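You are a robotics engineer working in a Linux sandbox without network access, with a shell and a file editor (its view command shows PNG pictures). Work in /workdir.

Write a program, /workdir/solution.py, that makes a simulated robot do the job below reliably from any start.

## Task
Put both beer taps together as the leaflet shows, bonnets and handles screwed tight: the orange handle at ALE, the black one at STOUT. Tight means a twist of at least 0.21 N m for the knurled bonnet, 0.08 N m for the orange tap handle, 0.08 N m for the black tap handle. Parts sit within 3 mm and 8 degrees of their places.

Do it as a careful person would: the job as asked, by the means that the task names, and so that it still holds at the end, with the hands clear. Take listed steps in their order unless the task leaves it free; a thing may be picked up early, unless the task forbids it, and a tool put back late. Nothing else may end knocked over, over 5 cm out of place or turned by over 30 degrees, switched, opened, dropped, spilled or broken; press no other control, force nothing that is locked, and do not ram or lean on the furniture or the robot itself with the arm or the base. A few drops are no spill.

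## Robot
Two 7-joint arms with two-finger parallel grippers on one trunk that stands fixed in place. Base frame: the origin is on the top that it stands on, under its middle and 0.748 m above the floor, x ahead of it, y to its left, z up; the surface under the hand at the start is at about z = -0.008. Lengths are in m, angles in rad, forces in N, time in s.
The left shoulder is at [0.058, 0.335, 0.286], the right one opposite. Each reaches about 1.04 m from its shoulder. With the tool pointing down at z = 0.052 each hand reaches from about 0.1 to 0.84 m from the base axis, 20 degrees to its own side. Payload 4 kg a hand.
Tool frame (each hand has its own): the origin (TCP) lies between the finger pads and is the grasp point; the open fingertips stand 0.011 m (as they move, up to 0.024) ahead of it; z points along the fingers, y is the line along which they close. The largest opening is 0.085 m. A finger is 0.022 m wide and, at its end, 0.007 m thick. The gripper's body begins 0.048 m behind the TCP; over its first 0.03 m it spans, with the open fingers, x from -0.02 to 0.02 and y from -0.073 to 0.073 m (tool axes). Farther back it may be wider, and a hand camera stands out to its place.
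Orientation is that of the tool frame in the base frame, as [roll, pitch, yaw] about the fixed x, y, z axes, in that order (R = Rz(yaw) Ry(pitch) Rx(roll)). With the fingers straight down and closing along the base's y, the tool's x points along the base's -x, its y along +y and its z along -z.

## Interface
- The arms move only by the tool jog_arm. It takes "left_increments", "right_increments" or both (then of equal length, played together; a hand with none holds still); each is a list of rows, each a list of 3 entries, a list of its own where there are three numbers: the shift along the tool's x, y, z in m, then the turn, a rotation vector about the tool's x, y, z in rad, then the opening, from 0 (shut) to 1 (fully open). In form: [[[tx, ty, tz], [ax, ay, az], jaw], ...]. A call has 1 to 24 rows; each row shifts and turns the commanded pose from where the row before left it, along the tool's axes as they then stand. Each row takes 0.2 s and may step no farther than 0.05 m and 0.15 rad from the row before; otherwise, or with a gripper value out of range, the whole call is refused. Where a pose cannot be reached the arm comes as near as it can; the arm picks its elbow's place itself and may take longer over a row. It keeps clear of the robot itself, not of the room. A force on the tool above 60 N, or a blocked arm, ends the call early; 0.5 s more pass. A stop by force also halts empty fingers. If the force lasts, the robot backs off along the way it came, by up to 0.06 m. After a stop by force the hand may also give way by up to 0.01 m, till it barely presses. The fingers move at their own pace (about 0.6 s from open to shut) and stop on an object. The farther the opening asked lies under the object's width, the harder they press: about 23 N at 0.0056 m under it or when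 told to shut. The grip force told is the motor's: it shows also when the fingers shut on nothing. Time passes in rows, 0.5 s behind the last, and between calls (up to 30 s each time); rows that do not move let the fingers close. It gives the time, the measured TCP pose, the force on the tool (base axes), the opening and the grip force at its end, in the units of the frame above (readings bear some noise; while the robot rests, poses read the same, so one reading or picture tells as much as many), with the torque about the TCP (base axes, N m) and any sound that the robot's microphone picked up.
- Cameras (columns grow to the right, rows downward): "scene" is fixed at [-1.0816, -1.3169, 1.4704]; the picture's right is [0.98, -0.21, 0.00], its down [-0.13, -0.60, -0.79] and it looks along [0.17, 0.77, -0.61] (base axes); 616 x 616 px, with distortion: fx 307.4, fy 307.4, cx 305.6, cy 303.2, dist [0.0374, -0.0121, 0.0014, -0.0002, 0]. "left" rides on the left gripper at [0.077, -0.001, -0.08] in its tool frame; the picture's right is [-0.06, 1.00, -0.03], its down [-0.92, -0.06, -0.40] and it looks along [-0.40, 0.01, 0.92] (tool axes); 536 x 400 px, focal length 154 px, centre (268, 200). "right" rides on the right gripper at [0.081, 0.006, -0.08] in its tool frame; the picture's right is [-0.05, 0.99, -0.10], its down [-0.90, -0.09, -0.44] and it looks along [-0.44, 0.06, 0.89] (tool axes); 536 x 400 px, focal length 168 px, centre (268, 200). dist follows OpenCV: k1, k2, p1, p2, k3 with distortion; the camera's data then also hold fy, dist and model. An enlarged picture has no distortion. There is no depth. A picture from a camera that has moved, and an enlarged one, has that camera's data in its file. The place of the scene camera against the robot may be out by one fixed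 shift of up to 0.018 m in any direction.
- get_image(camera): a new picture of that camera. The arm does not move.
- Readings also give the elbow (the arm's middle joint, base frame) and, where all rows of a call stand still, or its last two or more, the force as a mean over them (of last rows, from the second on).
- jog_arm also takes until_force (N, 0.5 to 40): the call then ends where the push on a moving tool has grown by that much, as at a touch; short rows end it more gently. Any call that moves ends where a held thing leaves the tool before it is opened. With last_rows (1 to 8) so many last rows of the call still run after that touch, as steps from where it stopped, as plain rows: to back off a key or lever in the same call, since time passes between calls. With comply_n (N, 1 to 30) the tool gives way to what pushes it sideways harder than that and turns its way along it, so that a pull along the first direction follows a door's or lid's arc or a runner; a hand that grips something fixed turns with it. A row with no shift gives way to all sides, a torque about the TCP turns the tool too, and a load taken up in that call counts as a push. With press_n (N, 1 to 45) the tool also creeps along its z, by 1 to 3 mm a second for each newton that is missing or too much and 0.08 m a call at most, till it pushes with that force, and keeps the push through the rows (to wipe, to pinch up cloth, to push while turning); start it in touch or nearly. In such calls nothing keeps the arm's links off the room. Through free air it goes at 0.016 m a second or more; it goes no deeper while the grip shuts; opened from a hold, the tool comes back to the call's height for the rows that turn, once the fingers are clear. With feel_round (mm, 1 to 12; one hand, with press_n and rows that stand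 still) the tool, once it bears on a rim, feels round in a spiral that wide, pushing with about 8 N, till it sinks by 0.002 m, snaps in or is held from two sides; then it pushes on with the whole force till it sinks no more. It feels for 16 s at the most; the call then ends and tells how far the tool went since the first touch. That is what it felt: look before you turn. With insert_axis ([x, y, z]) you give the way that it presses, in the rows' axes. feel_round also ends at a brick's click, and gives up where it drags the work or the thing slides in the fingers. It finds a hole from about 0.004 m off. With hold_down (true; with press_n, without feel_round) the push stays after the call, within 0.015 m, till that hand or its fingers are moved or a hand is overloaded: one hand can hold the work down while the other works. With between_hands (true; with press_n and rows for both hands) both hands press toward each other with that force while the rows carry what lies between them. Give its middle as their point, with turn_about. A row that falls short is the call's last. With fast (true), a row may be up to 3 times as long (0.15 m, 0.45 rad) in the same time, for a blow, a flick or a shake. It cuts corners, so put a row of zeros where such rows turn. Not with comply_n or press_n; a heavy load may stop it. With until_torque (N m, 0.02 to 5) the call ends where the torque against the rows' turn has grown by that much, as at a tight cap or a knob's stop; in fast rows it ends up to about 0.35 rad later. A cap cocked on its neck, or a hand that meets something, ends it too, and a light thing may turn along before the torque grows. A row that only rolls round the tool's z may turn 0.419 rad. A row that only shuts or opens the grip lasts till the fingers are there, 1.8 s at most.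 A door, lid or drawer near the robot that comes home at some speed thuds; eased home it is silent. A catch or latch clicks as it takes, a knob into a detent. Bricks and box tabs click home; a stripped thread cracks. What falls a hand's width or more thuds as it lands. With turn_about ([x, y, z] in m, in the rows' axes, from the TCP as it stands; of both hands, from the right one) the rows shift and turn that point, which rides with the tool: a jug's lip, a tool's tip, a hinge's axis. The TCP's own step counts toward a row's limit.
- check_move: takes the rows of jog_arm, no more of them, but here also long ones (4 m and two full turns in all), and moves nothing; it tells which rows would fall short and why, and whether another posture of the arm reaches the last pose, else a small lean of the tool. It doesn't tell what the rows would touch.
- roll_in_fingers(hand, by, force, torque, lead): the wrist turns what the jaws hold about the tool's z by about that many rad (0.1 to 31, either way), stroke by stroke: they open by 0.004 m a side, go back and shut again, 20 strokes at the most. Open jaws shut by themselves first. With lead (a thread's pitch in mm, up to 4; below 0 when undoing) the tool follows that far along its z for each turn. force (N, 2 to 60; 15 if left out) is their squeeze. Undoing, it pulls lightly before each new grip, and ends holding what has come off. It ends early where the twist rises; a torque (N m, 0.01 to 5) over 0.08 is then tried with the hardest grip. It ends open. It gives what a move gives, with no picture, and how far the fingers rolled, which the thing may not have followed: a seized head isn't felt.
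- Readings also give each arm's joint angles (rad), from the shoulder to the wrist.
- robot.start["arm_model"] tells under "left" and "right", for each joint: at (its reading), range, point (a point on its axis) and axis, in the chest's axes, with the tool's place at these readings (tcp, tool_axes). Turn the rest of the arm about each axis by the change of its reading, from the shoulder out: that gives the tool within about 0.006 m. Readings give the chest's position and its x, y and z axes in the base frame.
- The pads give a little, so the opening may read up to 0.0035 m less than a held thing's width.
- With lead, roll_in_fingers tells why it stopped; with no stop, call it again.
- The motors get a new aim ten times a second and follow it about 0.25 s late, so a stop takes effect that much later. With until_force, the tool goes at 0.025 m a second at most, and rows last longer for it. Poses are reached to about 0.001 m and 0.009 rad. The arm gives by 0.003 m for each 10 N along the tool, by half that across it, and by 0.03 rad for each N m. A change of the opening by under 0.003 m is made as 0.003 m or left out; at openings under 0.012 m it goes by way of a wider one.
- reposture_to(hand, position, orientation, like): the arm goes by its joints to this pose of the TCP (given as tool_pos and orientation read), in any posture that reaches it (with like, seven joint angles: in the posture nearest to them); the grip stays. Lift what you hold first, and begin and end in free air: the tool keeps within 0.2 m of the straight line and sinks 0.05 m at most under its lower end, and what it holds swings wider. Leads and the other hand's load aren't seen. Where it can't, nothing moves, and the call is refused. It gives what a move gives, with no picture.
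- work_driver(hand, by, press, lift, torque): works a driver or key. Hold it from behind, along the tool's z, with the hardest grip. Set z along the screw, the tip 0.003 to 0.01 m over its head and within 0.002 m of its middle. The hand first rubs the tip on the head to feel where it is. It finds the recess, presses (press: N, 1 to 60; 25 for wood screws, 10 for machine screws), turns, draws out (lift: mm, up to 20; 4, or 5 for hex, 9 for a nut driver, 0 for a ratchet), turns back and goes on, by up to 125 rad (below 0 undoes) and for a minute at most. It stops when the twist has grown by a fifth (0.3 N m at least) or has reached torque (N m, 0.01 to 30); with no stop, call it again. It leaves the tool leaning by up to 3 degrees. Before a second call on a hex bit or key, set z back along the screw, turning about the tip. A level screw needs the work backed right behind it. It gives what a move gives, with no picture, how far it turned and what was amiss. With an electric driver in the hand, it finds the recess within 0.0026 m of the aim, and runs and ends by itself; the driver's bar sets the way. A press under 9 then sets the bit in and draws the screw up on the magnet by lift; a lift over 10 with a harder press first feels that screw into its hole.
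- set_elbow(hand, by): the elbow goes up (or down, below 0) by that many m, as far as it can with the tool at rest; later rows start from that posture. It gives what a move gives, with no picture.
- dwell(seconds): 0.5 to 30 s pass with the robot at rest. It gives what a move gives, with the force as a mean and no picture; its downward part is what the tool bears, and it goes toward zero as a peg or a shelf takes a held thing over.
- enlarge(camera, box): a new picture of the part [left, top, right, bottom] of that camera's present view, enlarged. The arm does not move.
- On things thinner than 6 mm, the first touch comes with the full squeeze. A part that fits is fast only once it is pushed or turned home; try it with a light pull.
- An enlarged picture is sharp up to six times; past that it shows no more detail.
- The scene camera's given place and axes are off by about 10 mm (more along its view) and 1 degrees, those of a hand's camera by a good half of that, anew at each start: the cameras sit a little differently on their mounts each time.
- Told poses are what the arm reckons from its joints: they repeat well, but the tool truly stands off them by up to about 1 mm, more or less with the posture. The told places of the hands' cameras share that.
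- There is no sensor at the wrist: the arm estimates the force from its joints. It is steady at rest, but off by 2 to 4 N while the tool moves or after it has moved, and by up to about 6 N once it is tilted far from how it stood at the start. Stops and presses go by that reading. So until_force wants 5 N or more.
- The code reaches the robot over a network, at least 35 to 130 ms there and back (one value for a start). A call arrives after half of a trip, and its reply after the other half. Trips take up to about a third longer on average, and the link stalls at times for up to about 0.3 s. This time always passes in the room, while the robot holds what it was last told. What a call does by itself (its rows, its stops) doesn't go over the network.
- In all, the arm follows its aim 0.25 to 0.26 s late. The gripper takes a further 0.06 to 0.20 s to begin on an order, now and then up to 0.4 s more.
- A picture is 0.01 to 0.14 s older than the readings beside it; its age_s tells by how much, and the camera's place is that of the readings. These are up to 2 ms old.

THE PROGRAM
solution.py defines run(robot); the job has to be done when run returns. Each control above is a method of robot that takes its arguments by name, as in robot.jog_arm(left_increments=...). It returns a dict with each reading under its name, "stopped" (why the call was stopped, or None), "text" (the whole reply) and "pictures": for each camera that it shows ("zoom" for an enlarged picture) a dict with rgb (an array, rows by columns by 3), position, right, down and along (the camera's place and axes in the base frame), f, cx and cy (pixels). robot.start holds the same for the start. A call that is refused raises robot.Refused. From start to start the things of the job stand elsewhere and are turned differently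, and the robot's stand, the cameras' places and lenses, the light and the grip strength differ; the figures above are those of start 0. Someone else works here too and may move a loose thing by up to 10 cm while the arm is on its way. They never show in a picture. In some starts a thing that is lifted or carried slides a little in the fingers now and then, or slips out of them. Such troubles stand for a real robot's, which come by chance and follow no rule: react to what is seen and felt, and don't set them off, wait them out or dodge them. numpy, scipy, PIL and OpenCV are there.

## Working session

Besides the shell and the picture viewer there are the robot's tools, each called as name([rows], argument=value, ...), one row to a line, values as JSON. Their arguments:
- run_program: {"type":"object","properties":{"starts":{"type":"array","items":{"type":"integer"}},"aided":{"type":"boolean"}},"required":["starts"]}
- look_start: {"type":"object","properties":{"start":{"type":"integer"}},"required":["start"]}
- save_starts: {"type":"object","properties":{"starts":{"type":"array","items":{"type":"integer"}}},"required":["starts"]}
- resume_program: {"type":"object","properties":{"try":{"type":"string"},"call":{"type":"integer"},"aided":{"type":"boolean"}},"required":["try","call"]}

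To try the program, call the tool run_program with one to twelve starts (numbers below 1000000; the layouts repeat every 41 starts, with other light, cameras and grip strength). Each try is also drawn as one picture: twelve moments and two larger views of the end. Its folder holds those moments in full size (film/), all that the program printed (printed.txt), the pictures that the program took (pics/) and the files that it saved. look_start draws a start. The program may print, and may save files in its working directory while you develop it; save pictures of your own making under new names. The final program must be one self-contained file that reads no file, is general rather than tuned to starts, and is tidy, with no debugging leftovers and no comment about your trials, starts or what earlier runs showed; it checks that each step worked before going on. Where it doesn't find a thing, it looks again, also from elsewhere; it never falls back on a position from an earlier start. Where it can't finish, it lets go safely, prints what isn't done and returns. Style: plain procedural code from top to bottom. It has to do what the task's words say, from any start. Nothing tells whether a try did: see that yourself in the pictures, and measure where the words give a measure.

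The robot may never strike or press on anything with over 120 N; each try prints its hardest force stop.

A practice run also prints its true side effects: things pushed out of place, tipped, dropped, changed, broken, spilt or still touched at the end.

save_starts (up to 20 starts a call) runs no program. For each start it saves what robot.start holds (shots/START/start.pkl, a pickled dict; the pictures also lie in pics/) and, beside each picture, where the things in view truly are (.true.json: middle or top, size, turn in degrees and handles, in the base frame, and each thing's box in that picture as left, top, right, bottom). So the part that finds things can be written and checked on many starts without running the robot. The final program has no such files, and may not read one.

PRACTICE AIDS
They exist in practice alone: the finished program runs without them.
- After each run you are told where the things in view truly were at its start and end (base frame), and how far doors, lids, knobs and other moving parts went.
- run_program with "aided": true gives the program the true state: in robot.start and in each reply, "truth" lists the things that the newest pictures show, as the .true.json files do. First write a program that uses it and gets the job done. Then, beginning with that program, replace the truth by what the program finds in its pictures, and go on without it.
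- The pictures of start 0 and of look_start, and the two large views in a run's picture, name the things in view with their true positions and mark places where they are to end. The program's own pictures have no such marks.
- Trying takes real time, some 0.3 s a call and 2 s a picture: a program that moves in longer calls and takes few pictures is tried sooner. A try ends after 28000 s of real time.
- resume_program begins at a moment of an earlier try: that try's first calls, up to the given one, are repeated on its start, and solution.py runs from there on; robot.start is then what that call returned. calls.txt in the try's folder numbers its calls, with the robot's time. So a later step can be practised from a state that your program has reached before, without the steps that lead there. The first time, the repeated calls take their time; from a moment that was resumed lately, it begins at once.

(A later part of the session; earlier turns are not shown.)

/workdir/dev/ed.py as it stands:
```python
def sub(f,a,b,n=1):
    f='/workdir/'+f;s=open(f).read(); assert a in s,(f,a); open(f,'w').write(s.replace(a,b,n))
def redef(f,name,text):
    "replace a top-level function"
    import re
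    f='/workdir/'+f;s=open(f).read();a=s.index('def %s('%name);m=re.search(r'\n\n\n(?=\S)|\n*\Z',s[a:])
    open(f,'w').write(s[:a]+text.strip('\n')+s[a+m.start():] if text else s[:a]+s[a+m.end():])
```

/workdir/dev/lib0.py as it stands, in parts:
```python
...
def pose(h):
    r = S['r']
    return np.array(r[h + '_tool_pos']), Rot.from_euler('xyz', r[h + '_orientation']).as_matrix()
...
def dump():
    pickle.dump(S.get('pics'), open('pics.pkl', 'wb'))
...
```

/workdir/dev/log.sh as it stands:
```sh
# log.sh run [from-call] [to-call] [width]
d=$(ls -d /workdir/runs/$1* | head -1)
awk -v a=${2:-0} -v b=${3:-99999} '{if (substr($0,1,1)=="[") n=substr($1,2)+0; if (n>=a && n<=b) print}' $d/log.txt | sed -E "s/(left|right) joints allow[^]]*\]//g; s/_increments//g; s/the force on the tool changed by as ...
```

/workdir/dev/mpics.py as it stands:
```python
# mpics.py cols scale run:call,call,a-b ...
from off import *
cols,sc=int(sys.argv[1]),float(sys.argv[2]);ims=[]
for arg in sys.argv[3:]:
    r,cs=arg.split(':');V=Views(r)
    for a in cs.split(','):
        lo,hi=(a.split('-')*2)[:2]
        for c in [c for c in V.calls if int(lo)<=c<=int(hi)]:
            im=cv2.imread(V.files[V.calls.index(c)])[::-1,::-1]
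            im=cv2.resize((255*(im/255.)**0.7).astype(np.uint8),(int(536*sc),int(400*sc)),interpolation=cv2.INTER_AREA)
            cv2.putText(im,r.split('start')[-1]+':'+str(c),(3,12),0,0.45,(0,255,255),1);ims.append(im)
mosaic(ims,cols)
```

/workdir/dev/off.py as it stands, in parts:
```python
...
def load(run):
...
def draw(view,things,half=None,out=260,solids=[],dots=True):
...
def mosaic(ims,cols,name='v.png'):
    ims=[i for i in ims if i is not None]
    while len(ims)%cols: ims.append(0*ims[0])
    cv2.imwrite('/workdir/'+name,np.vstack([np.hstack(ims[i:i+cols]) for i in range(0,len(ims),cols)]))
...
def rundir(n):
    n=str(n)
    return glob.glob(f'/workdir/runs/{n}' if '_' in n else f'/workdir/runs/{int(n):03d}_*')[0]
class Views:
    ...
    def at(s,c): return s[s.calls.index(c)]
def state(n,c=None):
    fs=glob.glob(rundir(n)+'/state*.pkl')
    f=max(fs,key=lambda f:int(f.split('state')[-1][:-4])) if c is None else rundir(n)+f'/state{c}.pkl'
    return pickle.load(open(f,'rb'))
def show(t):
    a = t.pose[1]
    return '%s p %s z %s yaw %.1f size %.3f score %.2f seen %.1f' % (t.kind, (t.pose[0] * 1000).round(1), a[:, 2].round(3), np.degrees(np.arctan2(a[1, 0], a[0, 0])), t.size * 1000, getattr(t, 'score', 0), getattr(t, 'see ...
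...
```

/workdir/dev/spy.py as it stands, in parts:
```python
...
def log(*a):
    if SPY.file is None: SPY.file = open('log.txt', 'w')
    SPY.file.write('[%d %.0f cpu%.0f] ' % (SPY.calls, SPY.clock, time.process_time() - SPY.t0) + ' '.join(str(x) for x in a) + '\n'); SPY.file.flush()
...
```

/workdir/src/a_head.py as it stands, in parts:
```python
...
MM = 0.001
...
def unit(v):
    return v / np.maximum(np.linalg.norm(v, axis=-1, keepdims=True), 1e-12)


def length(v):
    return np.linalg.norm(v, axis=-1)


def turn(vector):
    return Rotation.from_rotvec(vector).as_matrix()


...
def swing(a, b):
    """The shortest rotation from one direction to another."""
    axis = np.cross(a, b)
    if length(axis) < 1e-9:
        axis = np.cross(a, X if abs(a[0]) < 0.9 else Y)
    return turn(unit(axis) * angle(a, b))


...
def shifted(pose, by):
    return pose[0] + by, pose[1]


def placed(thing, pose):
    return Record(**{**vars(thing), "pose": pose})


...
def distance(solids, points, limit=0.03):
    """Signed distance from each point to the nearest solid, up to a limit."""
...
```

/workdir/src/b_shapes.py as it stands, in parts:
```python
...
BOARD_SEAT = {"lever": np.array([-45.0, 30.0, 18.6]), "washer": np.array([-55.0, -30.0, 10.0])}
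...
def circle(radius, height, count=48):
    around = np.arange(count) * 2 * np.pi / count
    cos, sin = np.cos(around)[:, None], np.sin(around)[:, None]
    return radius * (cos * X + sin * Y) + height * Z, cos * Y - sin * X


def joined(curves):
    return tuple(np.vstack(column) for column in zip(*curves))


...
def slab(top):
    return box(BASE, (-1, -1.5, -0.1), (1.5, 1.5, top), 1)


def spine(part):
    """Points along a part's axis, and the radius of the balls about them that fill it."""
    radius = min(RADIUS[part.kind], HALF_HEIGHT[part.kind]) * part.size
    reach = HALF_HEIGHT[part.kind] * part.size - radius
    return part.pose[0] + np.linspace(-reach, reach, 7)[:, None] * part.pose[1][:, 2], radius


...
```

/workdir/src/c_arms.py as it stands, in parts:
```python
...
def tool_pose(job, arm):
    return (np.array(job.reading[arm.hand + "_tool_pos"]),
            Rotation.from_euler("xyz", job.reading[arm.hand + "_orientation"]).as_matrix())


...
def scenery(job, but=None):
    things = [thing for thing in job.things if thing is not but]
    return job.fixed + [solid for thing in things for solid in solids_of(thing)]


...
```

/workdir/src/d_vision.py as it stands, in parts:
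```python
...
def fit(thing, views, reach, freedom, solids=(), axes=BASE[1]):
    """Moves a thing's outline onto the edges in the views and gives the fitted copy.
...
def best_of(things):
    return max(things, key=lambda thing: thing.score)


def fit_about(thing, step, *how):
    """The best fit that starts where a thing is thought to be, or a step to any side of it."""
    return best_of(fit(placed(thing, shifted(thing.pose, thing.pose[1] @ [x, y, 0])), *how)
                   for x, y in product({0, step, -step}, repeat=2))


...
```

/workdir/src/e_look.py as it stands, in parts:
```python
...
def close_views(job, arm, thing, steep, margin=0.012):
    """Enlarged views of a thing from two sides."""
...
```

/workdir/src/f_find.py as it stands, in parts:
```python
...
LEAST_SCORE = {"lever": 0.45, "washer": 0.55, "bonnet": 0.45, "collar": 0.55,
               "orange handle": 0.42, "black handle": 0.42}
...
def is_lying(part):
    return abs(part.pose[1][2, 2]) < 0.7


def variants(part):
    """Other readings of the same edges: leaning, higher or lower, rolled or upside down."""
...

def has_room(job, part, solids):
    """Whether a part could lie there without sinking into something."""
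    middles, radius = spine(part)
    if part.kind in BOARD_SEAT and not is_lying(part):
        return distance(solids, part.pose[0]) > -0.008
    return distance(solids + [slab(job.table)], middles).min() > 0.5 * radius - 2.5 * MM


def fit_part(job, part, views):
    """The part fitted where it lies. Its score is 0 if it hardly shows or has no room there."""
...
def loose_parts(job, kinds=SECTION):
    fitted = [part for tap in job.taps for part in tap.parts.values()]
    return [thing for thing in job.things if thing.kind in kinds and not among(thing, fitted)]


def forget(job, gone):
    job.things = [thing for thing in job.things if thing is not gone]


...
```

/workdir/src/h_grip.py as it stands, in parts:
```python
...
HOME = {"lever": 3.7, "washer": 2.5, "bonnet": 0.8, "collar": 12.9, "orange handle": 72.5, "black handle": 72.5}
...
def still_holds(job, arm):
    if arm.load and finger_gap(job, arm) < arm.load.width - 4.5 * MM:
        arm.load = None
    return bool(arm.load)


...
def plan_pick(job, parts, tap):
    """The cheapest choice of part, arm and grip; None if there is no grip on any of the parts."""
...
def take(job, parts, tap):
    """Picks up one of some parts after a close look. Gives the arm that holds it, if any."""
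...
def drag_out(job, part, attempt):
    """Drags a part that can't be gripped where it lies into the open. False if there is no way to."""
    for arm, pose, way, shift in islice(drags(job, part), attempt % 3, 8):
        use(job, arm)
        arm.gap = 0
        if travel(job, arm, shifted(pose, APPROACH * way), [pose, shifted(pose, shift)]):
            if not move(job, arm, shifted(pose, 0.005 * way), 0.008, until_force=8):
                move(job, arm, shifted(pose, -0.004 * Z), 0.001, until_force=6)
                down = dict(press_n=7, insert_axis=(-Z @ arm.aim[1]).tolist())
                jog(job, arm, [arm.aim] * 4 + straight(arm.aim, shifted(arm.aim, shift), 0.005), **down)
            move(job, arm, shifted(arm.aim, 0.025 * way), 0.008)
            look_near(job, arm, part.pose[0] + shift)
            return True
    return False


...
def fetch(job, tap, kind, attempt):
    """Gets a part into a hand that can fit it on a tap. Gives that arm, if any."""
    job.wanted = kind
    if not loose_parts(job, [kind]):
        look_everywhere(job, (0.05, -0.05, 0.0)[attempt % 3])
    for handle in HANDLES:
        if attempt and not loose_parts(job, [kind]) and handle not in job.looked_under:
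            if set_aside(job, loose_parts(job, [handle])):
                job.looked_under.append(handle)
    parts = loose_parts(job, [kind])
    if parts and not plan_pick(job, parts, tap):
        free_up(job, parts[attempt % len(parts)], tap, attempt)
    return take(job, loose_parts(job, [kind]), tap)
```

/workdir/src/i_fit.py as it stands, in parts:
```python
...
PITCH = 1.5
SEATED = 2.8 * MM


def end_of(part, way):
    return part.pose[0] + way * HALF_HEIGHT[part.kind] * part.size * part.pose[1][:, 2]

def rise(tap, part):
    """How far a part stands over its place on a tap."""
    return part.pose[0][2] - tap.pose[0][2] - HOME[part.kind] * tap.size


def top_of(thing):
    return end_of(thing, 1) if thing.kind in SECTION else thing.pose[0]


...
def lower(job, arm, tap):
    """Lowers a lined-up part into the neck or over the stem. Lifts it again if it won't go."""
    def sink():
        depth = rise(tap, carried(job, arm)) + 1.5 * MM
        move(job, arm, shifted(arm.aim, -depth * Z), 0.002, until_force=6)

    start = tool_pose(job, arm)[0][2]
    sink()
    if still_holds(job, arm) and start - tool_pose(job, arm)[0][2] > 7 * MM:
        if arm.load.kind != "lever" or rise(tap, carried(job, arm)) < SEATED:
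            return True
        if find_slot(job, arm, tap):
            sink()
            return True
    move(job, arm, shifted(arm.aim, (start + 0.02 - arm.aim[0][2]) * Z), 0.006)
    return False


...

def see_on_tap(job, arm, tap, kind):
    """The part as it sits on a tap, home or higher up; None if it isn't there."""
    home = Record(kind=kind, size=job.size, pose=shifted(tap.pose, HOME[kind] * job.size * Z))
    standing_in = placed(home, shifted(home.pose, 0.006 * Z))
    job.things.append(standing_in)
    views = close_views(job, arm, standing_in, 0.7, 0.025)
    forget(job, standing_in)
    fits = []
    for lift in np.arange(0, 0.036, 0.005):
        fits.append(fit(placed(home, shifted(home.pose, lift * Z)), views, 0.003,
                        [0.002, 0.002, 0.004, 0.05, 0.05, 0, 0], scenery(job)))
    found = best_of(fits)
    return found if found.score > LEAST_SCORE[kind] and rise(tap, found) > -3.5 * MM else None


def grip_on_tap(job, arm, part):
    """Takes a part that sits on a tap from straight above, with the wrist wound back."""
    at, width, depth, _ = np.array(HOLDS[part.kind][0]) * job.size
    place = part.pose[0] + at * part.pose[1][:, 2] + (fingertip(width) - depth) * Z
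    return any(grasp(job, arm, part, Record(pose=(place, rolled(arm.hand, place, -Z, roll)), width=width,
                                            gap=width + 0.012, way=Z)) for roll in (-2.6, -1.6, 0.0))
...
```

View /workdir/v.png

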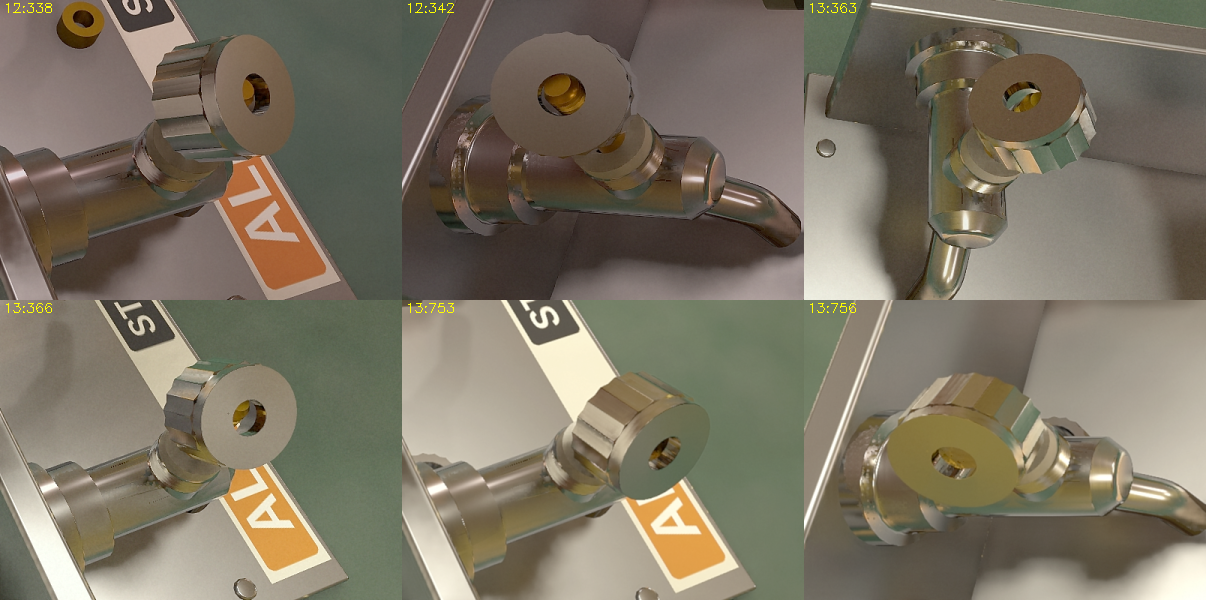

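```bash
cd /workdir/dev && cat > /tmp/t.py <<'EOF'
import sys; sys.path.insert(0,'/workdir/dev')
from off import *
import re
def st_before(r,c):
    cs=[int(f.split('state')[-1][:-4]) for f in glob.glob(rundir(r)+'/state*.pkl')]
    return state(r,max(x for x in cs if x<c))
ims=[]
for r,cs in (('039_start12',(338,342)),('039_start13',(363,366)),('039_start13',(753,756))):
    V=Views(r);job=st_before(r,cs[0]);views=[V.at(c) for c in cs];tap=job.taps[0];kind='bonnet'
    home = Record(kind=kind, size=job.size, pose=shifted(tap.pose, HOME[kind] * job.size * Z))
    up=[placed(home,shifted(home.pose,l*Z)) for l in np.arange(0,0.036,0.005)]
    t=time.time()
    fits=[fit(g,views,0.003,[0.003,0.003,0.004,0.2,0.2,0,0],scenery(job)) for u in up for g in variants(u)]
    fits.sort(key=lambda f:-f.score)
    print(r,time.time()-t)
    for f in fits[:4]: print('  ',show(f),rise(tap,f),(f.pose[0]-tap.pose[0])[:2])
    ims+=[draw(v,[fits[0]]) for v in views]
mosaic(ims,6)
EOF
python3 /tmp/t.py
```

```text
039_start12 4.088035583496094
   bonnet p [286.4 103.7 112.6] z [-0.349  0.171  0.921] yaw 10.7 size 0.985 score 0.34 seen 2.0 0.02976749544865683 [-0.0011  0.0012]
   bonnet p [286.4 103.  108.6] z [-0.18   0.156  0.971] yaw 9.1 size 0.985 score 0.30 seen 2.0 0.02576712328248049 [-0.0011  0.0004]
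   bonnet p [287.4 103.  107.2] z [-0.171  0.157  0.973] yaw 6.4 size 0.985 score 0.30 seen 2.0 0.024350992894318305 [-0.0001  0.0005]
   bonnet p [288.6 102.2 103. ] z [ 0.086 -0.063 -0.994] yaw 7.2 size 0.985 score 0.28 seen 2.0 0.020188958117305245 [ 0.0011 -0.0003]
039_start13 4.127578496932983
   bonnet p [304.5  10.3 101.1] z [0.036 0.469 0.882] yaw 5.7 size 0.939 score 0.36 seen 2.0 0.02470635091075173 [-0.001   0.0005]
   bonnet p [305.3  11.8  97.4] z [0.019 0.181 0.983] yaw 6.7 size 0.939 score 0.26 seen 2.0 0.021023038395665886 [-0.0002  0.002 ]
   bonnet p [304.9   8.9 102.6] z [-0.05  -0.359  0.932] yaw 6.2 size 0.939 score 0.26 seen 2.0 0.026156975081929924 [-0.0006 -0.0009]
   bonnet p [305.8   8.2  90.6] z [-0.06  -0.311  0.949] yaw 6.2 size 0.939 score 0.26 seen 1.9 0.014220472934750056 [ 0.0003 -0.0016]
039_start13 4.160618305206299
   bonnet p [305.5  10.9  91.2] z [ 0.007  0.069 -0.998] yaw 6.7 size 0.939 score 0.23 seen 1.9 0.014815898862042893 [0.     0.0011]
   bonnet p [304.9  12.6  82.3] z [-0.045  0.214  0.976] yaw 6.5 size 0.939 score 0.22 seen 1.8 0.005916000096222856 [-0.0006  0.0028]
   bonnet p [304.9  12.1  85.9] z [-0.006  0.227  0.974] yaw 6.5 size 0.939 score 0.21 seen 1.8 0.009483604166108665 [-0.0006  0.0023]
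   bonnet p [305.7  11.1  90.9] z [-0.03   0.341  0.939] yaw 6.5 size 0.939 score 0.21 seen 1.9 0.014516651622390412 [0.0002 0.0014]
```

```bash
cd /workdir/dev && cat > /tmp/t.py <<'EOF'
import sys; sys.path.insert(0,'/workdir/dev')
from off import *
def st_before(r,c):
    cs=[int(f.split('state')[-1][:-4]) for f in glob.glob(rundir(r)+'/state*.pkl')]
    return state(r,max(x for x in cs if x<c))
ims=[]
rng=np.random.default_rng(0)
for r,cs in (('039_start12',(338,342)),('039_start13',(363,366)),('039_start13',(753,756))):
    V=Views(r);job=st_before(r,cs[0]);views=[V.at(c) for c in cs];tap=job.taps[0];kind='bonnet'
    home = Record(kind=kind, size=job.size, pose=shifted(tap.pose, HOME[kind] * job.size * Z))
    G=[placed(home,(home.pose[0]+rng.uniform([-.008,-.008,.022],[.008,.008,.034]),turn(rng.uniform(-.4,.4,3)*[1,1,0]))) for _ in range(250)]
    t=time.time()
    fits=[fit(g,views,0.004,[0.004,0.004,0.004,0.2,0.2,0,0],scenery(job)) for g in G]
    fits.sort(key=lambda f:-f.score)
    print(r,time.time()-t, 'top',(top_of(tap.parts['lever'])-tap.pose[0])*1000)
    for f in fits[:40:8]: print('  ',show(f),rise(tap,f),(f.pose[0]-tap.pose[0])[:2])
    ims+=[draw(v,[fits[0]],out=200) for v in views]
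mosaic(ims,6)
EOF
python3 /tmp/t.py
```

```text
039_start12 22.201366424560547 top [-1.6754  0.7057 32.1443]
   bonnet p [289.2 101.5 109.9] z [-0.382  0.361  0.851] yaw 7.7 size 0.985 score 0.68 seen 2.0 0.027055455735540055 [ 0.0017 -0.0011]
   bonnet p [288.6 100.4 107.8] z [-0.24   0.376  0.895] yaw -0.6 size 0.985 score 0.41 seen 2.0 0.024991656769530166 [ 0.0011 -0.0021]
   bonnet p [290.3 102.9 105.3] z [-0.319  0.071  0.945] yaw 1.1 size 0.985 score 0.31 seen 2.0 0.022538890925393313 [0.0028 0.0004]
   bonnet p [290.7 101.7 110.1] z [0.425 0.279 0.861] yaw -3.8 size 0.985 score 0.29 seen 2.0 0.027326157426842513 [ 0.0032 -0.0008]
   bonnet p [289.4 102.9 104.9] z [-0.178  0.028  0.984] yaw 1.8 size 0.985 score 0.27 seen 2.0 0.02212538357457142 [0.0019 0.0004]
039_start13 20.211353063583374 top [-0.0326  0.6846 32.0306]
   bonnet p [309.4  12.9 107.8] z [0.286 0.38  0.879] yaw -2.7 size 0.939 score 0.34 seen 2.0 0.03143458419974471 [0.0038 0.0031]
   bonnet p [308.7  14.  106.9] z [-0.035  0.286  0.958] yaw 0.6 size 0.939 score 0.30 seen 2.0 0.030507687039011997 [0.0032 0.0042]
   bonnet p [310.6   9.6  97.8] z [-0.379  0.281  0.882] yaw 2.9 size 0.939 score 0.28 seen 1.9 0.02136069499878782 [ 0.0051 -0.0002]
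   bonnet p [309.8  13.1 105.4] z [-0.054 -0.305  0.951] yaw -2.1 size 0.939 score 0.27 seen 2.0 0.028984578895499203 [0.0043 0.0033]
   bonnet p [307.1  12.6 102.6] z [-0.219  0.31   0.925] yaw 2.6 size 0.939 score 0.25 seen 2.0 0.026215400438374826 [0.0016 0.0028]
039_start13 19.51655125617981 top [-0.0326  0.6846 32.0306]
   bonnet p [303.7  15.6  97.7] z [-0.147 -0.138  0.979] yaw -1.2 size 0.939 score 0.27 seen 2.0 0.021315664868365187 [-0.0018  0.0058]
   bonnet p [305.   16.4  98.8] z [0.125 0.026 0.992] yaw -0.0 size 0.939 score 0.26 seen 2.0 0.022386856140534154 [-0.0005  0.0066]
   bonnet p [306.5  16.7 101.8] z [-0.234 -0.229  0.945] yaw -1.5 size 0.939 score 0.24 seen 2.0 0.02535640817742416 [0.001  0.0069]
   bonnet p [304.6  17.7 102.5] z [-0.306  0.085  0.948] yaw -1.2 size 0.939 score 0.22 seen 2.0 0.026073200256071686 [-0.0009  0.0079]
   bonnet p [311.5  16.9 104.1] z [ 0.073 -0.414  0.907] yaw -0.3 size 0.939 score 0.21 seen 2.0 0.027661173564294348 [0.006  0.0071]
```

View /workdir/v.png

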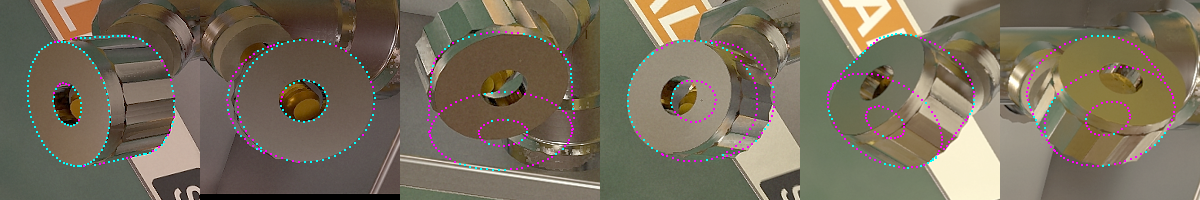

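```bash
cd /workdir/dev && sed -i 's/G=\[placed.*/G=[placed(home,(top_of(tap.parts["lever"])-0.005*Z-0.004*np.cross(w,Z),turn(t*w))) for w in circle(1,0,16)[0] for t in (0.55,0.75)]/; s/fits\[:40:8\]/fits[:3]/' /tmp/t.py && python3 /tmp/t.py
```

```text
039_start12 3.523740291595459 top [-1.6754  0.7057 32.1443]
   bonnet p [289.1 101.4 109.8] z [-0.382  0.364  0.849] yaw 4.4 size 0.985 score 0.69 seen 2.0 0.027034087664087107 [ 0.0016 -0.0011]
   bonnet p [289.1 101.4 109.8] z [-0.381  0.365  0.849] yaw 0.7 size 0.985 score 0.69 seen 2.0 0.027009366224177756 [ 0.0017 -0.0011]
   bonnet p [289.1 101.4 109.8] z [-0.382  0.365  0.849] yaw 4.0 size 0.985 score 0.68 seen 2.0 0.027006987756506815 [ 0.0016 -0.0011]
039_start13 2.6142075061798096 top [-0.0326  0.6846 32.0306]
   bonnet p [305.6   8.4 101.4] z [-0.011  0.602  0.798] yaw 3.9 size 0.939 score 0.46 seen 2.0 0.024987577234210193 [ 0.0001 -0.0014]
   bonnet p [304.8   9.3 102.2] z [0.008 0.58  0.814] yaw -5.1 size 0.939 score 0.43 seen 2.0 0.025792431699640076 [-0.0007 -0.0005]
   bonnet p [305.1   8.9 102.1] z [-0.002  0.598  0.802] yaw -0.2 size 0.939 score 0.43 seen 2.0 0.025651642421679558 [-0.0004 -0.0009]
039_start13 2.706817150115967 top [-0.0326  0.6846 32.0306]
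   bonnet p [306.3  16.  103.5] z [-0.339 -0.462  0.819] yaw -6.9 size 0.939 score 0.23 seen 2.0 0.02710151217767465 [0.0008 0.0062]
   bonnet p [306.1  15.3 104.9] z [-0.451 -0.561  0.694] yaw -11.6 size 0.939 score 0.22 seen 2.0 0.028502850756274917 [0.0006 0.0055]
   bonnet p [303.   11.4 102.1] z [ 0.463 -0.23   0.856] yaw 4.5 size 0.939 score 0.21 seen 2.0 0.02571044440012771 [-0.0025  0.0016]
```

```bash
cd /workdir/dev && sed -i 's/G=\[placed.*/G=[placed(home,(top_of(tap.parts["lever"])-0.005*Z+rng.normal(size=3)*0.004,turn(t*w))) for w in circle(1,0,100)[0] for t in (0.55,0.75)]/' /tmp/t.py && python3 /tmp/t.py; sh log.sh 039_start13 735 757 200
```

```text
039_start12 15.47213888168335 top [-1.6754  0.7057 32.1443]
   bonnet p [289.2 101.5 109.8] z [-0.382  0.364  0.85 ] yaw 6.0 size 0.985 score 0.69 seen 2.0 0.02702134913890911 [ 0.0017 -0.0011]
   bonnet p [289.1 101.4 109.7] z [-0.381  0.367  0.849] yaw 0.3 size 0.985 score 0.69 seen 2.0 0.02694088919479014 [ 0.0016 -0.0011]
   bonnet p [289.1 101.4 109.8] z [-0.382  0.365  0.849] yaw -0.6 size 0.985 score 0.69 seen 2.0 0.02698114963864375 [ 0.0016 -0.0011]
039_start13 15.967137336730957 top [-0.0326  0.6846 32.0306]
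   bonnet p [304.8   9.4 101.9] z [-0.013  0.599  0.8  ] yaw -3.5 size 0.939 score 0.54 seen 2.0 0.025503015311426794 [-0.0007 -0.0004]
   bonnet p [304.8   9.5 101.8] z [-0.011  0.589  0.808] yaw -1.6 size 0.939 score 0.51 seen 2.0 0.025348976166873653 [-0.0007 -0.0003]
   bonnet p [304.8   9.6 101.9] z [-0.002  0.583  0.812] yaw -2.2 size 0.939 score 0.50 seen 2.0 0.025522884193046855 [-0.0007 -0.0002]
039_start13 15.143814086914062 top [-0.0326  0.6846 32.0306]
   bonnet p [304.9  16.8  98.7] z [-0.157  0.834  0.529] yaw 6.7 size 0.939 score 0.59 seen 2.0 0.02226919324601186 [-0.0007  0.007 ]
   bonnet p [305.9  10.7 102.6] z [-0.561 -0.532  0.634] yaw -18.7 size 0.939 score 0.29 seen 2.0 0.02615667549463623 [0.0004 0.0009]
   bonnet p [307.   15.4  96.6] z [-0.303  0.653  0.694] yaw 8.0 size 0.939 score 0.28 seen 2.0 0.020231636333028994 [0.0015 0.0056]
[735 996] . {left: 6} p [0.3048, 0.0119, 0.138] F [-0.4, 0.0, 1.3] M [0.24, 0.02, -0.07] gap 0.0282 28.6 el4 | 
[736 997] . {left: 2} p [0.3062, 0.0109, 0.1389] F [-0.2, 1.0, 0.2] M [-0.22, 0.05, -0.14] gap 0.0282 29.0 el4 | 
[737 998] . {left: 2} p [0.3058, 0.012, 0.1386] F [-0.1, 0.1, 0.5] M [0.07, 0.02, -0.3] gap 0.0282 28.7 el4 | 
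[738 999] . {left: 2} p [0.3059, 0.0109, 0.1383] F [-0.3, 0.8, 0.9] M [0.0, -0.05, -0.25] gap 0.0282 28.2 el4 | 
[738 999] > line_up left ALE [0. 0. 0.] -> True (<bonnet p [ 0.3 -0.1 19.8] z [-0.077 -0.006 -0.997] score 0.72 seen 1.0>, rise 42.1)
[739 1000] . {left: 23, until_force: 6} p [0.3058, 0.011, 0.1348] F [0.1, 1.2, 1.8] M [-0.16, 0.1, 0.0] gap 0.0275 29.0 el4 | stopped in row 5 (left hand): TOUCH
[740 1002] . {left: 5} p [0.3057, 0.0118, 0.159] F [-0.5, -0.7, -1.4] M [0.02, -0.15, -0.26] gap 0.0275 28.8 el3 | 
[742 1004] . {left: 6} p [0.3052, 0.0127, 0.1711] F [0.2, -0.4, -0.3] M [0.05, 0.14, -0.16] gap 0.0275 29.0 el4 | heard: thud
[743 1004] > fit_load -> <bonnet p [305.1 11.6 152. ] z [ 0.05 -0.252 0.967] score 0.58 seen 0.8> moved [ 0.1 -0. -0.7] turn 15
[743 1004] fit line_up lever moved [ 2.1 0.4 -0.2] turn [ 0.1 0. -0. ] score 0.51 seen 0.44
[744 1007] . {left: 6} p [0.3045, 0.0189, 0.1363] F [-0.5, 0.8, 0.2] M [0.04, -0.07, -0.19] gap 0.0275 29.5 el1 | 
[745 1008] . {left: 2} p [0.3044, 0.0199, 0.1369] F [0.0, 0.5, -0.3] M [0.13, -0.03, -0.21] gap 0.0275 28.9 el1 | 
[746 1009] . {left: 2} p [0.3043, 0.0189, 0.1368] F [0.2, 1.1, -0.3] M [0.07, 0.0, -0.12] gap 0.0275 28.9 el1 | 
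[747 1010] . {left: 2} p [0.3042, 0.0198, 0.1368] F [-0.1, 0.5, -0.7] M [0.04, -0.04, -0.08] gap 0.0275 28.3 el1 | 
[747 1010] > line_up left ALE [0.001 0. 0. ] -> True (<bonnet p [ 0.4 -0.1 19.1] z [-0.328 -0.013 -0.945] score 0.72 seen 1.0>, rise 42.2)
[748 1013] . {left: 23, until_force: 6} p [0.3043, 0.02, 0.1204] F [-0.4, 0.3, 0.3] M [0.01, 0.05, 0.1] gap 0.0275 29.4 el1 | stopped in row 11 (left hand): TOUCH
[749 1014] . {left: 2} p [0.3043, 0.0197, 0.1203] F [-0.1, 0.2, 0.0] M [0.02, 0.1, 0.06] gap 0.0397 0.0 el1 | 
[750 1016] . {left: 6} p [0.3042, 0.0201, 0.1802] F [-1.6, 2.0, -1.6] M [-0.32, -0.21, -0.35] gap 0.0397 0.0 el1 | 
[750 1016] > put_on left ALE -> True 
[752 1018] . {left: 9} p [0.3891, -0.0156, 0.1678] F [-1.0, 1.4, 0.4] M [-0.24, 0.02, -0.2] gap 0.0397 0.0 el4 | 
[755 1021] . {left: 9} p [0.2141, -0.0166, 0.1682] F [0.4, 0.4, 0.5] M [-0.1, 0.05, -0.15] gap 0.0397 0.0 el3 | 
[756 1021] > see_on_tap left ALE bonnet -> None None
```

```bash
cd /workdir/dev && cat > /tmp/e.py <<'EOF'
import sys; sys.path.insert(0,'/workdir/dev')
from ed import *
redef('src/i_fit.py','see_on_tap','''
def see_on_tap(job, arm, tap, kind):
    """The part as it sits on a tap: home, higher up, or hanging on the stem's tip. None if it isn't there."""
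    home = Record(kind=kind, size=job.size, pose=shifted(tap.pose, HOME[kind] * job.size * Z))
    standing_in = placed(home, shifted(home.pose, 0.006 * Z))
    upright = [shifted(home.pose, lift * Z) for lift in np.arange(0, 0.036, 0.005)]
    hanging = [(top_of(tap.parts["lever"]) - 0.0055 * Z, turn(tilt))
               for tilt in circle(0.58, 0, 16)[0] if kind == "bonnet"]
    for steep, poses, play in ((0.7, upright, 0.05), (0.4, upright + hanging, 0.2)):
        job.things.append(standing_in)
        views = close_views(job, arm, standing_in, steep, 0.025)
        forget(job, standing_in)
        how = views, 0.003, [0.002, 0.002, 0.004, play, play, 0, 0], scenery(job)
        found = best_of(fit(placed(home, pose), *how) for pose in poses)
        if found.score < 0.5:
            found = fit_about(found, 1.5 * MM, *how)
        if found.score > LEAST_SCORE[kind] and rise(tap, found) > -3.5 * MM:
            return found
    return None
''')
sub('src/i_fit.py','''    sink()
    if still_holds(job, arm) and start - tool_pose(job, arm)[0][2] > 7 * MM:''','''    sink()
    if still_holds(job, arm) and start - tool_pose(job, arm)[0][2] > 7 * MM + HOLLOW.get(arm.load.kind, 0):''')
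sub('src/i_fit.py','''SEATED = 2.8 * MM
''','''SEATED = 2.8 * MM

# How far the stem reaches into a part before it meets the bore.
HOLLOW = {"bonnet": 12.5 * MM}
''')
redef('src/f_find.py','has_room','''
def sits_on(tap, part):
    foot = part.pose[0] - tap.pose[0]
    return length(foot[:2]) < 0.008 and foot[2] > -0.004


def has_room(job, part, solids):
    """Whether a part could lie there without sinking into something."""
    middles, radius = spine(part)
    if part.kind == job.wanted and any(sits_on(tap, part) and part.kind not in tap.parts for tap in job.taps):
        return True
    if part.kind in BOARD_SEAT and not is_lying(part):
        return distance(solids, part.pose[0]) > -0.008
    return distance(solids + [slab(job.table)], middles).min() > 0.5 * radius - 2.5 * MM
'''.replace('foot','offset'))
sub('src/h_grip.py','''    return take(job, loose_parts(job, [kind]), tap)''','''    parts = loose_parts(job, [kind])
    return take(job, [part for part in parts if sits_on(tap, part)] or parts, tap)''')
sub('src/h_grip.py','shifted(arm.aim, shift), 0.005)','shifted(arm.aim, shift), 0.006)')
EOF
python3 /tmp/e.py
cat > /tmp/t.py <<'EOF'
import sys; sys.path.insert(0,'/workdir/dev')
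import off
from off import *
def st_before(r,c):
    cs=[int(f.split('state')[-1][:-4]) for f in glob.glob(rundir(r)+'/state*.pkl')]
    return state(r,max(x for x in cs if x<c))
for r,cs in (('039_start12',(338,342)),('039_start13',(363,366)),('039_start13',(753,756))):
    V=Views(r);job=st_before(r,cs[0]);views=[V.at(c) for c in cs];tap=job.taps[0];kind='bonnet';job.wanted=kind
    off.close_views=lambda *a:views
    f=see_on_tap(job,None,tap,kind)
    print(f and show(f))
    if f:
        job.things.append(f);print(show(fit_part(job,f,views)));p=plan_pick(job,[f],tap);print(p and (p.arm.hand,p.grip))
EOF
python3 /tmp/t.py
```

```text
bonnet p [289.1 101.5 109.9] z [-0.382  0.363  0.85 ] yaw 11.7 size 0.985 score 0.68 seen 2.0
bonnet p [289.1 101.5 109.9] z [-0.382  0.364  0.849] yaw 11.8 size 0.985 score 0.68 seen 2.0
('right', namespace(pose=(array([0.2817, 0.1085, 0.1265]), array([[ 0.9048,  0.1892,  0.3815],
       [ 0.3348, -0.8697, -0.3627],
       [ 0.2632,  0.4559, -0.8502]])), width=np.float64(0.028775167905312378), gap=np.float64(0.042775167905312377), way=array([0., 0., 1.]), cost=np.float64(1.134949458021877)))
bonnet p [304.9   9.6 101.8] z [-0.011  0.588  0.809] yaw 0.0 size 0.939 score 0.52 seen 2.0
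bonnet p [304.8   9.4 101.9] z [-0.014  0.597  0.802] yaw 0.0 size 0.939 score 0.53 seen 2.0
('right', namespace(pose=(array([0.3046, 0.0212, 0.1178]), array([[ 0.2437,  0.9698,  0.0113],
       [ 0.7864, -0.1908, -0.5875],
       [-0.5676,  0.1521, -0.8091]])), width=np.float64(0.027412337322625283), gap=np.float64(0.04141233732262528), way=array([-0.0113,  0.5875,  0.8091]), cost=np.float64(1.7582577459982314)))
None
```

```bash
cd /workdir && grep -H "fit_load -> <bonnet.* -\(1\.\|0\.9[0-9]*\) *\] yaw" runs/*/log.txt | cut -c1-190
```

```text
(no output)
```

```bash
cd /workdir && grep -H "fit_load -> <bonnet" runs/*/log.txt | grep -E "z \[[^]]*-(1\.|0\.[6-9][0-9]*) *\]" | cut -c1-200; sh dev/log.sh 039_start13 865 890 200
```

```text
[865 1302] . {left: 17} p [0.2456, -0.0608, 0.062] F [0.1, 0.8, -0.6] M [-0.17, 0.08, -0.21] gap 0.0349 0.1 el6 | 
[866 1302] fit grasp bonnet moved [-0.6 0.3 0. ] turn [ 0.4 -0. 0.4] score 0.44 seen 1.00
[867 1306] . {left: 9, until_force: 8} p [0.285, -0.0521, 0.0216] F [-1.2, -0.2, 0.2] M [-0.13, -0.18, -0.21] gap 0.0349 0.1 el8 | 
[868 1307] . {left: 2} p [0.2849, -0.0523, 0.0218] F [-1.2, -0.1, 0.2] M [-0.13, -0.19, -0.22] gap 0.0349 0.1 el8 | 
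[869 1308] . {left: 2} p [0.2842, -0.051, 0.0206] F [-0.1, 0.1, 0.2] M [-0.03, 0.06, -0.25] gap 0.0349 0.1 el8 | 
[870 1309] . {left: 2} p [0.285, -0.0524, 0.0214] F [-0.6, 1.3, -1.1] M [-0.22, -0.03, -0.53] gap 0.0349 0.0 el7 | 
[871 1310] . {left: 2} p [0.285, -0.0523, 0.0215] F [-0.7, 1.5, -0.1] M [-0.25, -0.08, -0.4] gap 0.0272 29.0 el8 | 
[871 1310] > grasp -> True 
[872 1313] . {left: 9} p [0.2468, -0.0621, 0.0607] F [-0.8, 0.5, -1.5] M [0.0, 0.01, -0.47] gap 0.0272 28.9 el6 | 
[873 1313] > fit_load -> <bonnet p [263.2 -57.8 38.4] z [-0.012 0.001 -1. ] score 0.37 seen 0.9> moved [-3.6 0.1 4.3] turn 1 SLID
[873 1313] > pick -> True 
[874 1315] . set_elbow {hand: left, by: 0.1} p [0.2466, -0.0623, 0.0609] F [-1.5, 0.9, -1.0] M [-0.14, -0.09, -0.39] gap 0.0272 29.1 el1 | 
[876 1320] . {left: 24} p [0.3006, -0.0064, 0.3809] F [-0.2, 0.6, -1.9] M [0.04, -0.23, -0.29] gap 0.0272 28.3 el8 | 
[877 1324] . {left: 12} p [0.3309, 0.0265, 0.3864] F [-1.6, 1.6, -1.8] M [-0.13, -0.2, 0.07] gap 0.0272 28.8 el31 | 
[878 1324] > fit_load -> <bonnet p [332.1 -0.8 378.9] z [ 0.016 -0.918 0.396] score 0.31 seen 0.9> moved [ 0.2 -0.1 0.4] turn 1 SLID
[879 1327] . set_elbow {hand: left, by: 0.1} p [0.3308, 0.0262, 0.3864] F [-0.4, 2.1, -0.4] M [0.16, -0.05, -0.11] gap 0.0272 28.6 el13 | 
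[881 1329] . {left: 7} p [0.2989, 0.0274, 0.4674] F [-1.7, 3.0, 0.0] M [0.1, -0.15, -0.02] gap 0.0272 28.9 el16 | 
[882 1329] > fit_load -> <bonnet p [300.4 0.5 459.7] z [-0.005 -0.919 0.393] score 0.31 seen 0.9> moved [0.5 0.3 0.1] turn 0 SLID
[883 1333] . set_elbow {hand: left, by: 0.1} p [0.2992, 0.0272, 0.4675] F [-2.4, 3.9, 1.5] M [0.1, -0.21, 0.17] gap 0.0272 28.3 el2 | 
[885 1335] . {left: 7} p [0.3585, 0.0264, 0.5273] F [-2.3, 2.4, -0.7] M [-0.13, -0.27, 0.1] gap 0.0272 29.0 el1 | 
[886 1335] > fit_load -> <bonnet p [359.8 -0.4 519.6] z [ 0.002 -0.923 0.386] score 0.32 seen 0.9> moved [ 0.6 -0. 0. ] turn 0 SLID
[886 1335] > hand_over left ALE -> False 
[888 1342] . {left: 24} p [0.1355, -0.0997, 0.0655] F [-0.3, 0.7, 0.4] M [-0.23, 0.11, -0.28] gap 0.0272 28.5 el7 | 
[889 1345] . {left: 15, until_force: 6} p [0.1359, -0.0997, 0.0306] F [0.3, 0.0, 1.5] M [-0.02, 0.22, -0.31] gap 0.0272 28.9 el6 | stopped in row 14 (left hand): TOUCH
[890 1346] . {left: 2} p [0.136, -0.0997, 0.0305] F [0.4, -0.1, 1.3] M [-0.04, 0.21, -0.31] gap 0.039 0.1 el6 | 
```

```bash
cd /workdir && grep -H "fit_load.*<bonnet" runs/*/log.txt | grep -E "z \[[^]]*-(1\.|0\.[6-9][0-9]*) *\]" | cut -c1-200; cd dev;  python3 mpics.py 3 0.75 039_start13:866,873,878
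```

```text
runs/029_start77/log.txt:[504 766 cpu95] > fit_load  -> <bonnet p [318.7  73.9  60. ] z [-0.008 -0.009 -1.   ] yaw -0.0 size 0.924 score 0.41 seen 0.9> moved [0.1 0.2 0.1] turn 1 SLID
runs/029_start77/log.txt:[541 816 cpu105] > fit_load  -> <bonnet p [527.7 108.6  56.4] z [ 0.002 -0.007 -1.   ] yaw 0.0 size 0.926 score 0.36 seen 0.9> moved [ 0.5  0.1 -0.2] turn 1 SLID
runs/029_start77/log.txt:[580 869 cpu116] > fit_load  -> <bonnet p [ 155.2 -178.5   56.2] z [ 0.002 -0.008 -1.   ] yaw -0.0 size 0.922 score 0.39 seen 0.9> moved [-0.2  0.4  0.4] turn 0 SLID
runs/039_start11/log.txt:[372 591 cpu61] > fit_load  -> <bonnet p [ 175.8 -283.3   56.1] z [-0.011 -0.002 -1.   ] yaw 1.5 size 0.967 score 0.44 seen 0.8> moved [ 0.1 -0.2  0.1] turn 0 SLID
runs/039_start13/log.txt:[873 1313 cpu432] > fit_load  -> <bonnet p [263.2 -57.8  38.4] z [-0.012  0.001 -1.   ] yaw -1.1 size 0.939 score 0.37 seen 0.9> moved [-3.6  0.1  4.3] turn 1 SLID
runs/039_start13/log.txt:[927 1400 cpu456] > fit_load  -> <bonnet p [126.6 -98.4  54.7] z [ 0.006 -0.01  -1.   ] yaw 0.0 size 0.940 score 0.45 seen 0.8> moved [ 0.5  0.  -0. ] turn 1
```

View /workdir/v.png

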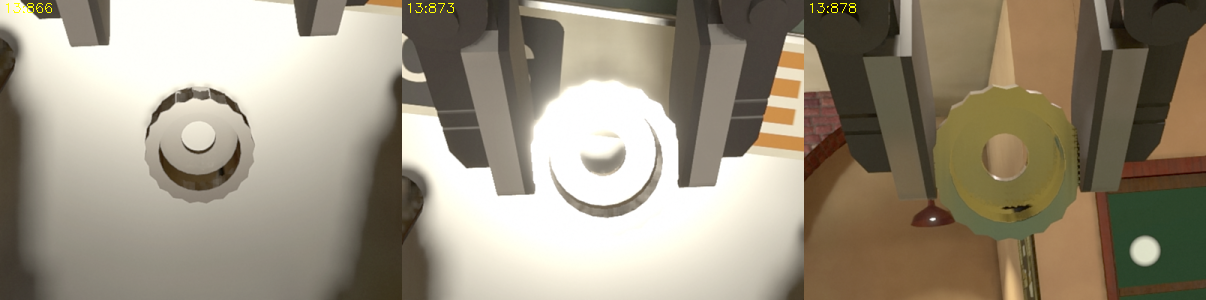

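```bash
cd /workdir/dev && grep -H "inspect.*<bonnet" ../runs/*/log.txt | grep -E "z \[[^]]*-(1\.|0\.[6-9][0-9]*) *\]" | cut -c1-170
cat > /tmp/t.py <<'EOF'
import sys; sys.path.insert(0,'/workdir/dev')
import off,re
from off import *
def st_before(r,c):
    cs=[int(f.split('state')[-1][:-4]) for f in glob.glob(rundir(r)+'/state*.pkl')]
    return state(r,max([x for x in cs if x<c] or cs))
cases=[]
for d in sorted(glob.glob('/workdir/runs/0[23]*')):
    r=os.path.basename(d)
    if not os.path.exists(d+'/log.txt'): continue
    for l in open(d+'/log.txt'):
        m=re.match(r'\[(\d+) .*> (inspect \S* ?\w+|fit_load  ->) <bonnet p \[(.*?)\] z \[(.*?)\] yaw (\S+) size (\S+)',l)
        if m and float(m[4].split()[2])<-0.9 and 'False' not in l:
            V=Views(r);c=int(m[1]);cs=[x for x in V.calls if x<=c][-2 if 'inspect' in m[2] else -1:]
            t=Record(kind='bonnet',size=float(m[6])*MM,pose=(np.array(m[3].split(),float)*MM,swing(Z,unit(np.array(m[4].split(),float)))))
            cases.append((r,c,t,[V.at(x) for x in cs]))
pickle.dump(cases,open('/tmp/ud.pkl','wb'))
print(len(cases))
mosaic([draw(v,[t],out=200) for r,c,t,vs in cases for v in vs][:24],6)
EOF
python3 /tmp/t.py
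```

```text
../runs/028_start131/log.txt:[236 345 cpu54] > inspect  left <bonnet p [ 100.9 -155.5    5.9] z [ 0.  0. -1.] yaw -0.0 size 0.974 score 0.57 seen 4.0> -> True 
../runs/028_start73/log.txt:[298 500 cpu48] > inspect  left <bonnet p [ 167.9 -270.1    4.3] z [-0.  0. -1.] yaw -0.0 size 1.009 score 0.53 seen 4.0> -> True 
../runs/029_start77/log.txt:[494 752 cpu93] > inspect  left <bonnet p [318.7  73.8   5.2] z [ 0.  0. -1.] yaw 0.0 size 0.924 score 0.51 seen 3.2> -> True 
../runs/029_start77/log.txt:[532 800 cpu103] > inspect  left <bonnet p [528.3 107.9   0.9] z [ 0.  0. -1.] yaw 0.0 size 0.924 score 0.60 seen 2.0> -> True 
../runs/029_start77/log.txt:[572 855 cpu114] > inspect  left <bonnet p [ 155.8 -178.     1. ] z [ 0. -0. -1.] yaw 0.0 size 0.924 score 0.55 seen 9.0> -> True 
../runs/039_start11/log.txt:[352 567 cpu57] > inspect  left <bonnet p [ 161.7 -288.1    1.7] z [-0.  0. -1.] yaw 0.0 size 0.968 score 0.66 seen 3.6> -> True 
../runs/039_start11/log.txt:[361 574 cpu59] > inspect  left <bonnet p [ 161.8 -288.2    2.6] z [-0.  0. -1.] yaw 0.0 size 0.968 score 0.66 seen 3.6> -> True 
../runs/039_start13/log.txt:[784 1071 cpu194] > inspect  right <bonnet p [331.8 -11.8   6.4] z [ 0.  0. -1.] yaw 0.0 size 0.939 score 0.63 seen 2.7> -> True 
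../runs/039_start13/log.txt:[826 1189 cpu372] > inspect  right <bonnet p [319.3 -35.3   4.6] z [ 0.  0. -1.] yaw 0.0 size 0.939 score 0.63 seen 7.0> -> True 
../runs/039_start13/log.txt:[863 1287 cpu422] > inspect  left <bonnet p [301.  -47.    5.2] z [ 0.  0. -1.] yaw 0.0 size 0.939 score 0.68 seen 7.7> -> True 
../runs/039_start13/log.txt:[917 1386 cpu455] > inspect  left <bonnet p [126.  -98.2  -1.1] z [-0. -0. -1.] yaw 0.0 size 0.939 score 0.71 seen 7.8> -> True 
17
```

View /workdir/v.png

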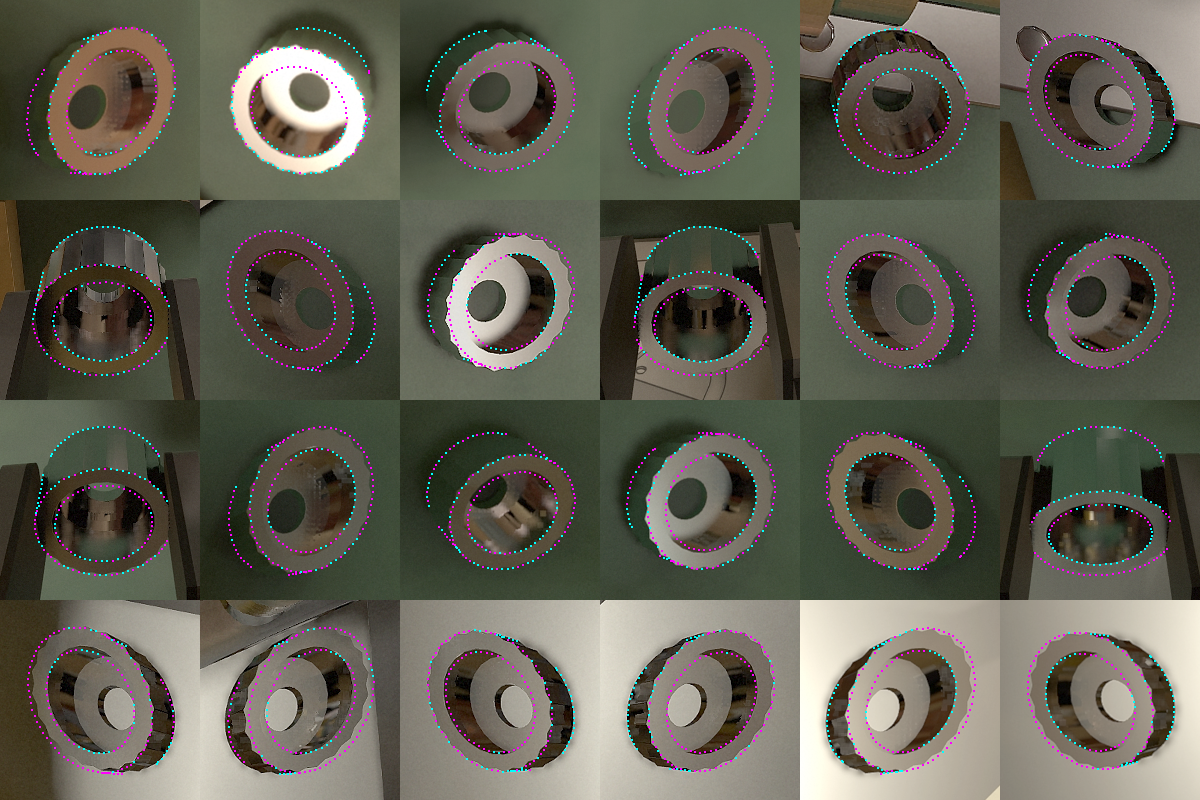

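```bash
cd /workdir/dev && cat > /tmp/t.py <<'EOF'
import sys; sys.path.insert(0,'/workdir/dev')
import off,re
from off import *
cases=pickle.load(open('/tmp/ud.pkl','rb'))
_o=off.outline
P={}
def outline(kind,eye):
    base=_o(kind,eye)
    if kind!='bonnet' or eye[2]>-9 or not P['c']: return base
    p,t=joined([circle(r,z,n) for r,z,n in P['c']])
    m=p+(eye-p)*((-8.5-p[:,2:])/(eye[2]-p[:,2:]))
    s=length(m[:,:2])<10.2
    return joined([base,(p[s],t[s])])
off.outline=outline
for c in [[]]+[[(4.85,z,28),(10.5,z,52)] for z in (3.8,4.5,5,5.5,6,6.5)]+[[(4.85,z,28)] for z in (5.5,6,6.5)]:
    P['c']=c
    s=[fit(t,vs,0.002,[.002,.002,.002,.05,.05,0,0]).score for r,_,t,vs in cases]
    print(c,np.round(np.mean(s),3),np.round(s,2))
EOF
python3 /tmp/t.py
```

```text
[] 0.435 [0.43 0.42 0.47 0.48 0.39 0.48 0.43 0.48 0.39 0.39 0.46 0.43 0.44 0.46 0.36 0.42 0.48]
[(4.85, 3.8, 28), (10.5, 3.8, 52)] 0.43 [0.44 0.45 0.48 0.46 0.41 0.44 0.43 0.43 0.4  0.39 0.44 0.44 0.46 0.46 0.31 0.45 0.43]
[(4.85, 4.5, 28), (10.5, 4.5, 52)] 0.443 [0.45 0.45 0.49 0.47 0.43 0.47 0.43 0.45 0.42 0.42 0.46 0.45 0.47 0.47 0.31 0.45 0.44]
[(4.85, 5, 28), (10.5, 5, 52)] 0.445 [0.46 0.45 0.49 0.46 0.42 0.46 0.42 0.48 0.42 0.44 0.46 0.45 0.47 0.47 0.31 0.45 0.45]
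[(4.85, 5.5, 28), (10.5, 5.5, 52)] 0.437 [0.46 0.44 0.48 0.46 0.42 0.45 0.42 0.46 0.41 0.42 0.45 0.44 0.46 0.48 0.31 0.45 0.42]
[(4.85, 6, 28), (10.5, 6, 52)] 0.431 [0.47 0.44 0.46 0.45 0.43 0.44 0.43 0.42 0.39 0.43 0.45 0.43 0.44 0.48 0.31 0.44 0.42]
[(4.85, 6.5, 28), (10.5, 6.5, 52)] 0.427 [0.46 0.42 0.44 0.47 0.42 0.45 0.41 0.42 0.39 0.41 0.46 0.42 0.42 0.47 0.3  0.44 0.44]
[(4.85, 5.5, 28)] 0.471 [0.49 0.47 0.5  0.51 0.43 0.48 0.44 0.49 0.43 0.46 0.46 0.48 0.49 0.52 0.4  0.49 0.47]
[(4.85, 6, 28)] 0.462 [0.49 0.46 0.49 0.47 0.43 0.45 0.45 0.47 0.42 0.45 0.46 0.47 0.48 0.51 0.41 0.49 0.46]
[(4.85, 6.5, 28)] 0.452 [0.47 0.44 0.47 0.47 0.43 0.46 0.44 0.47 0.42 0.43 0.46 0.45 0.45 0.49 0.4  0.46 0.45]
```

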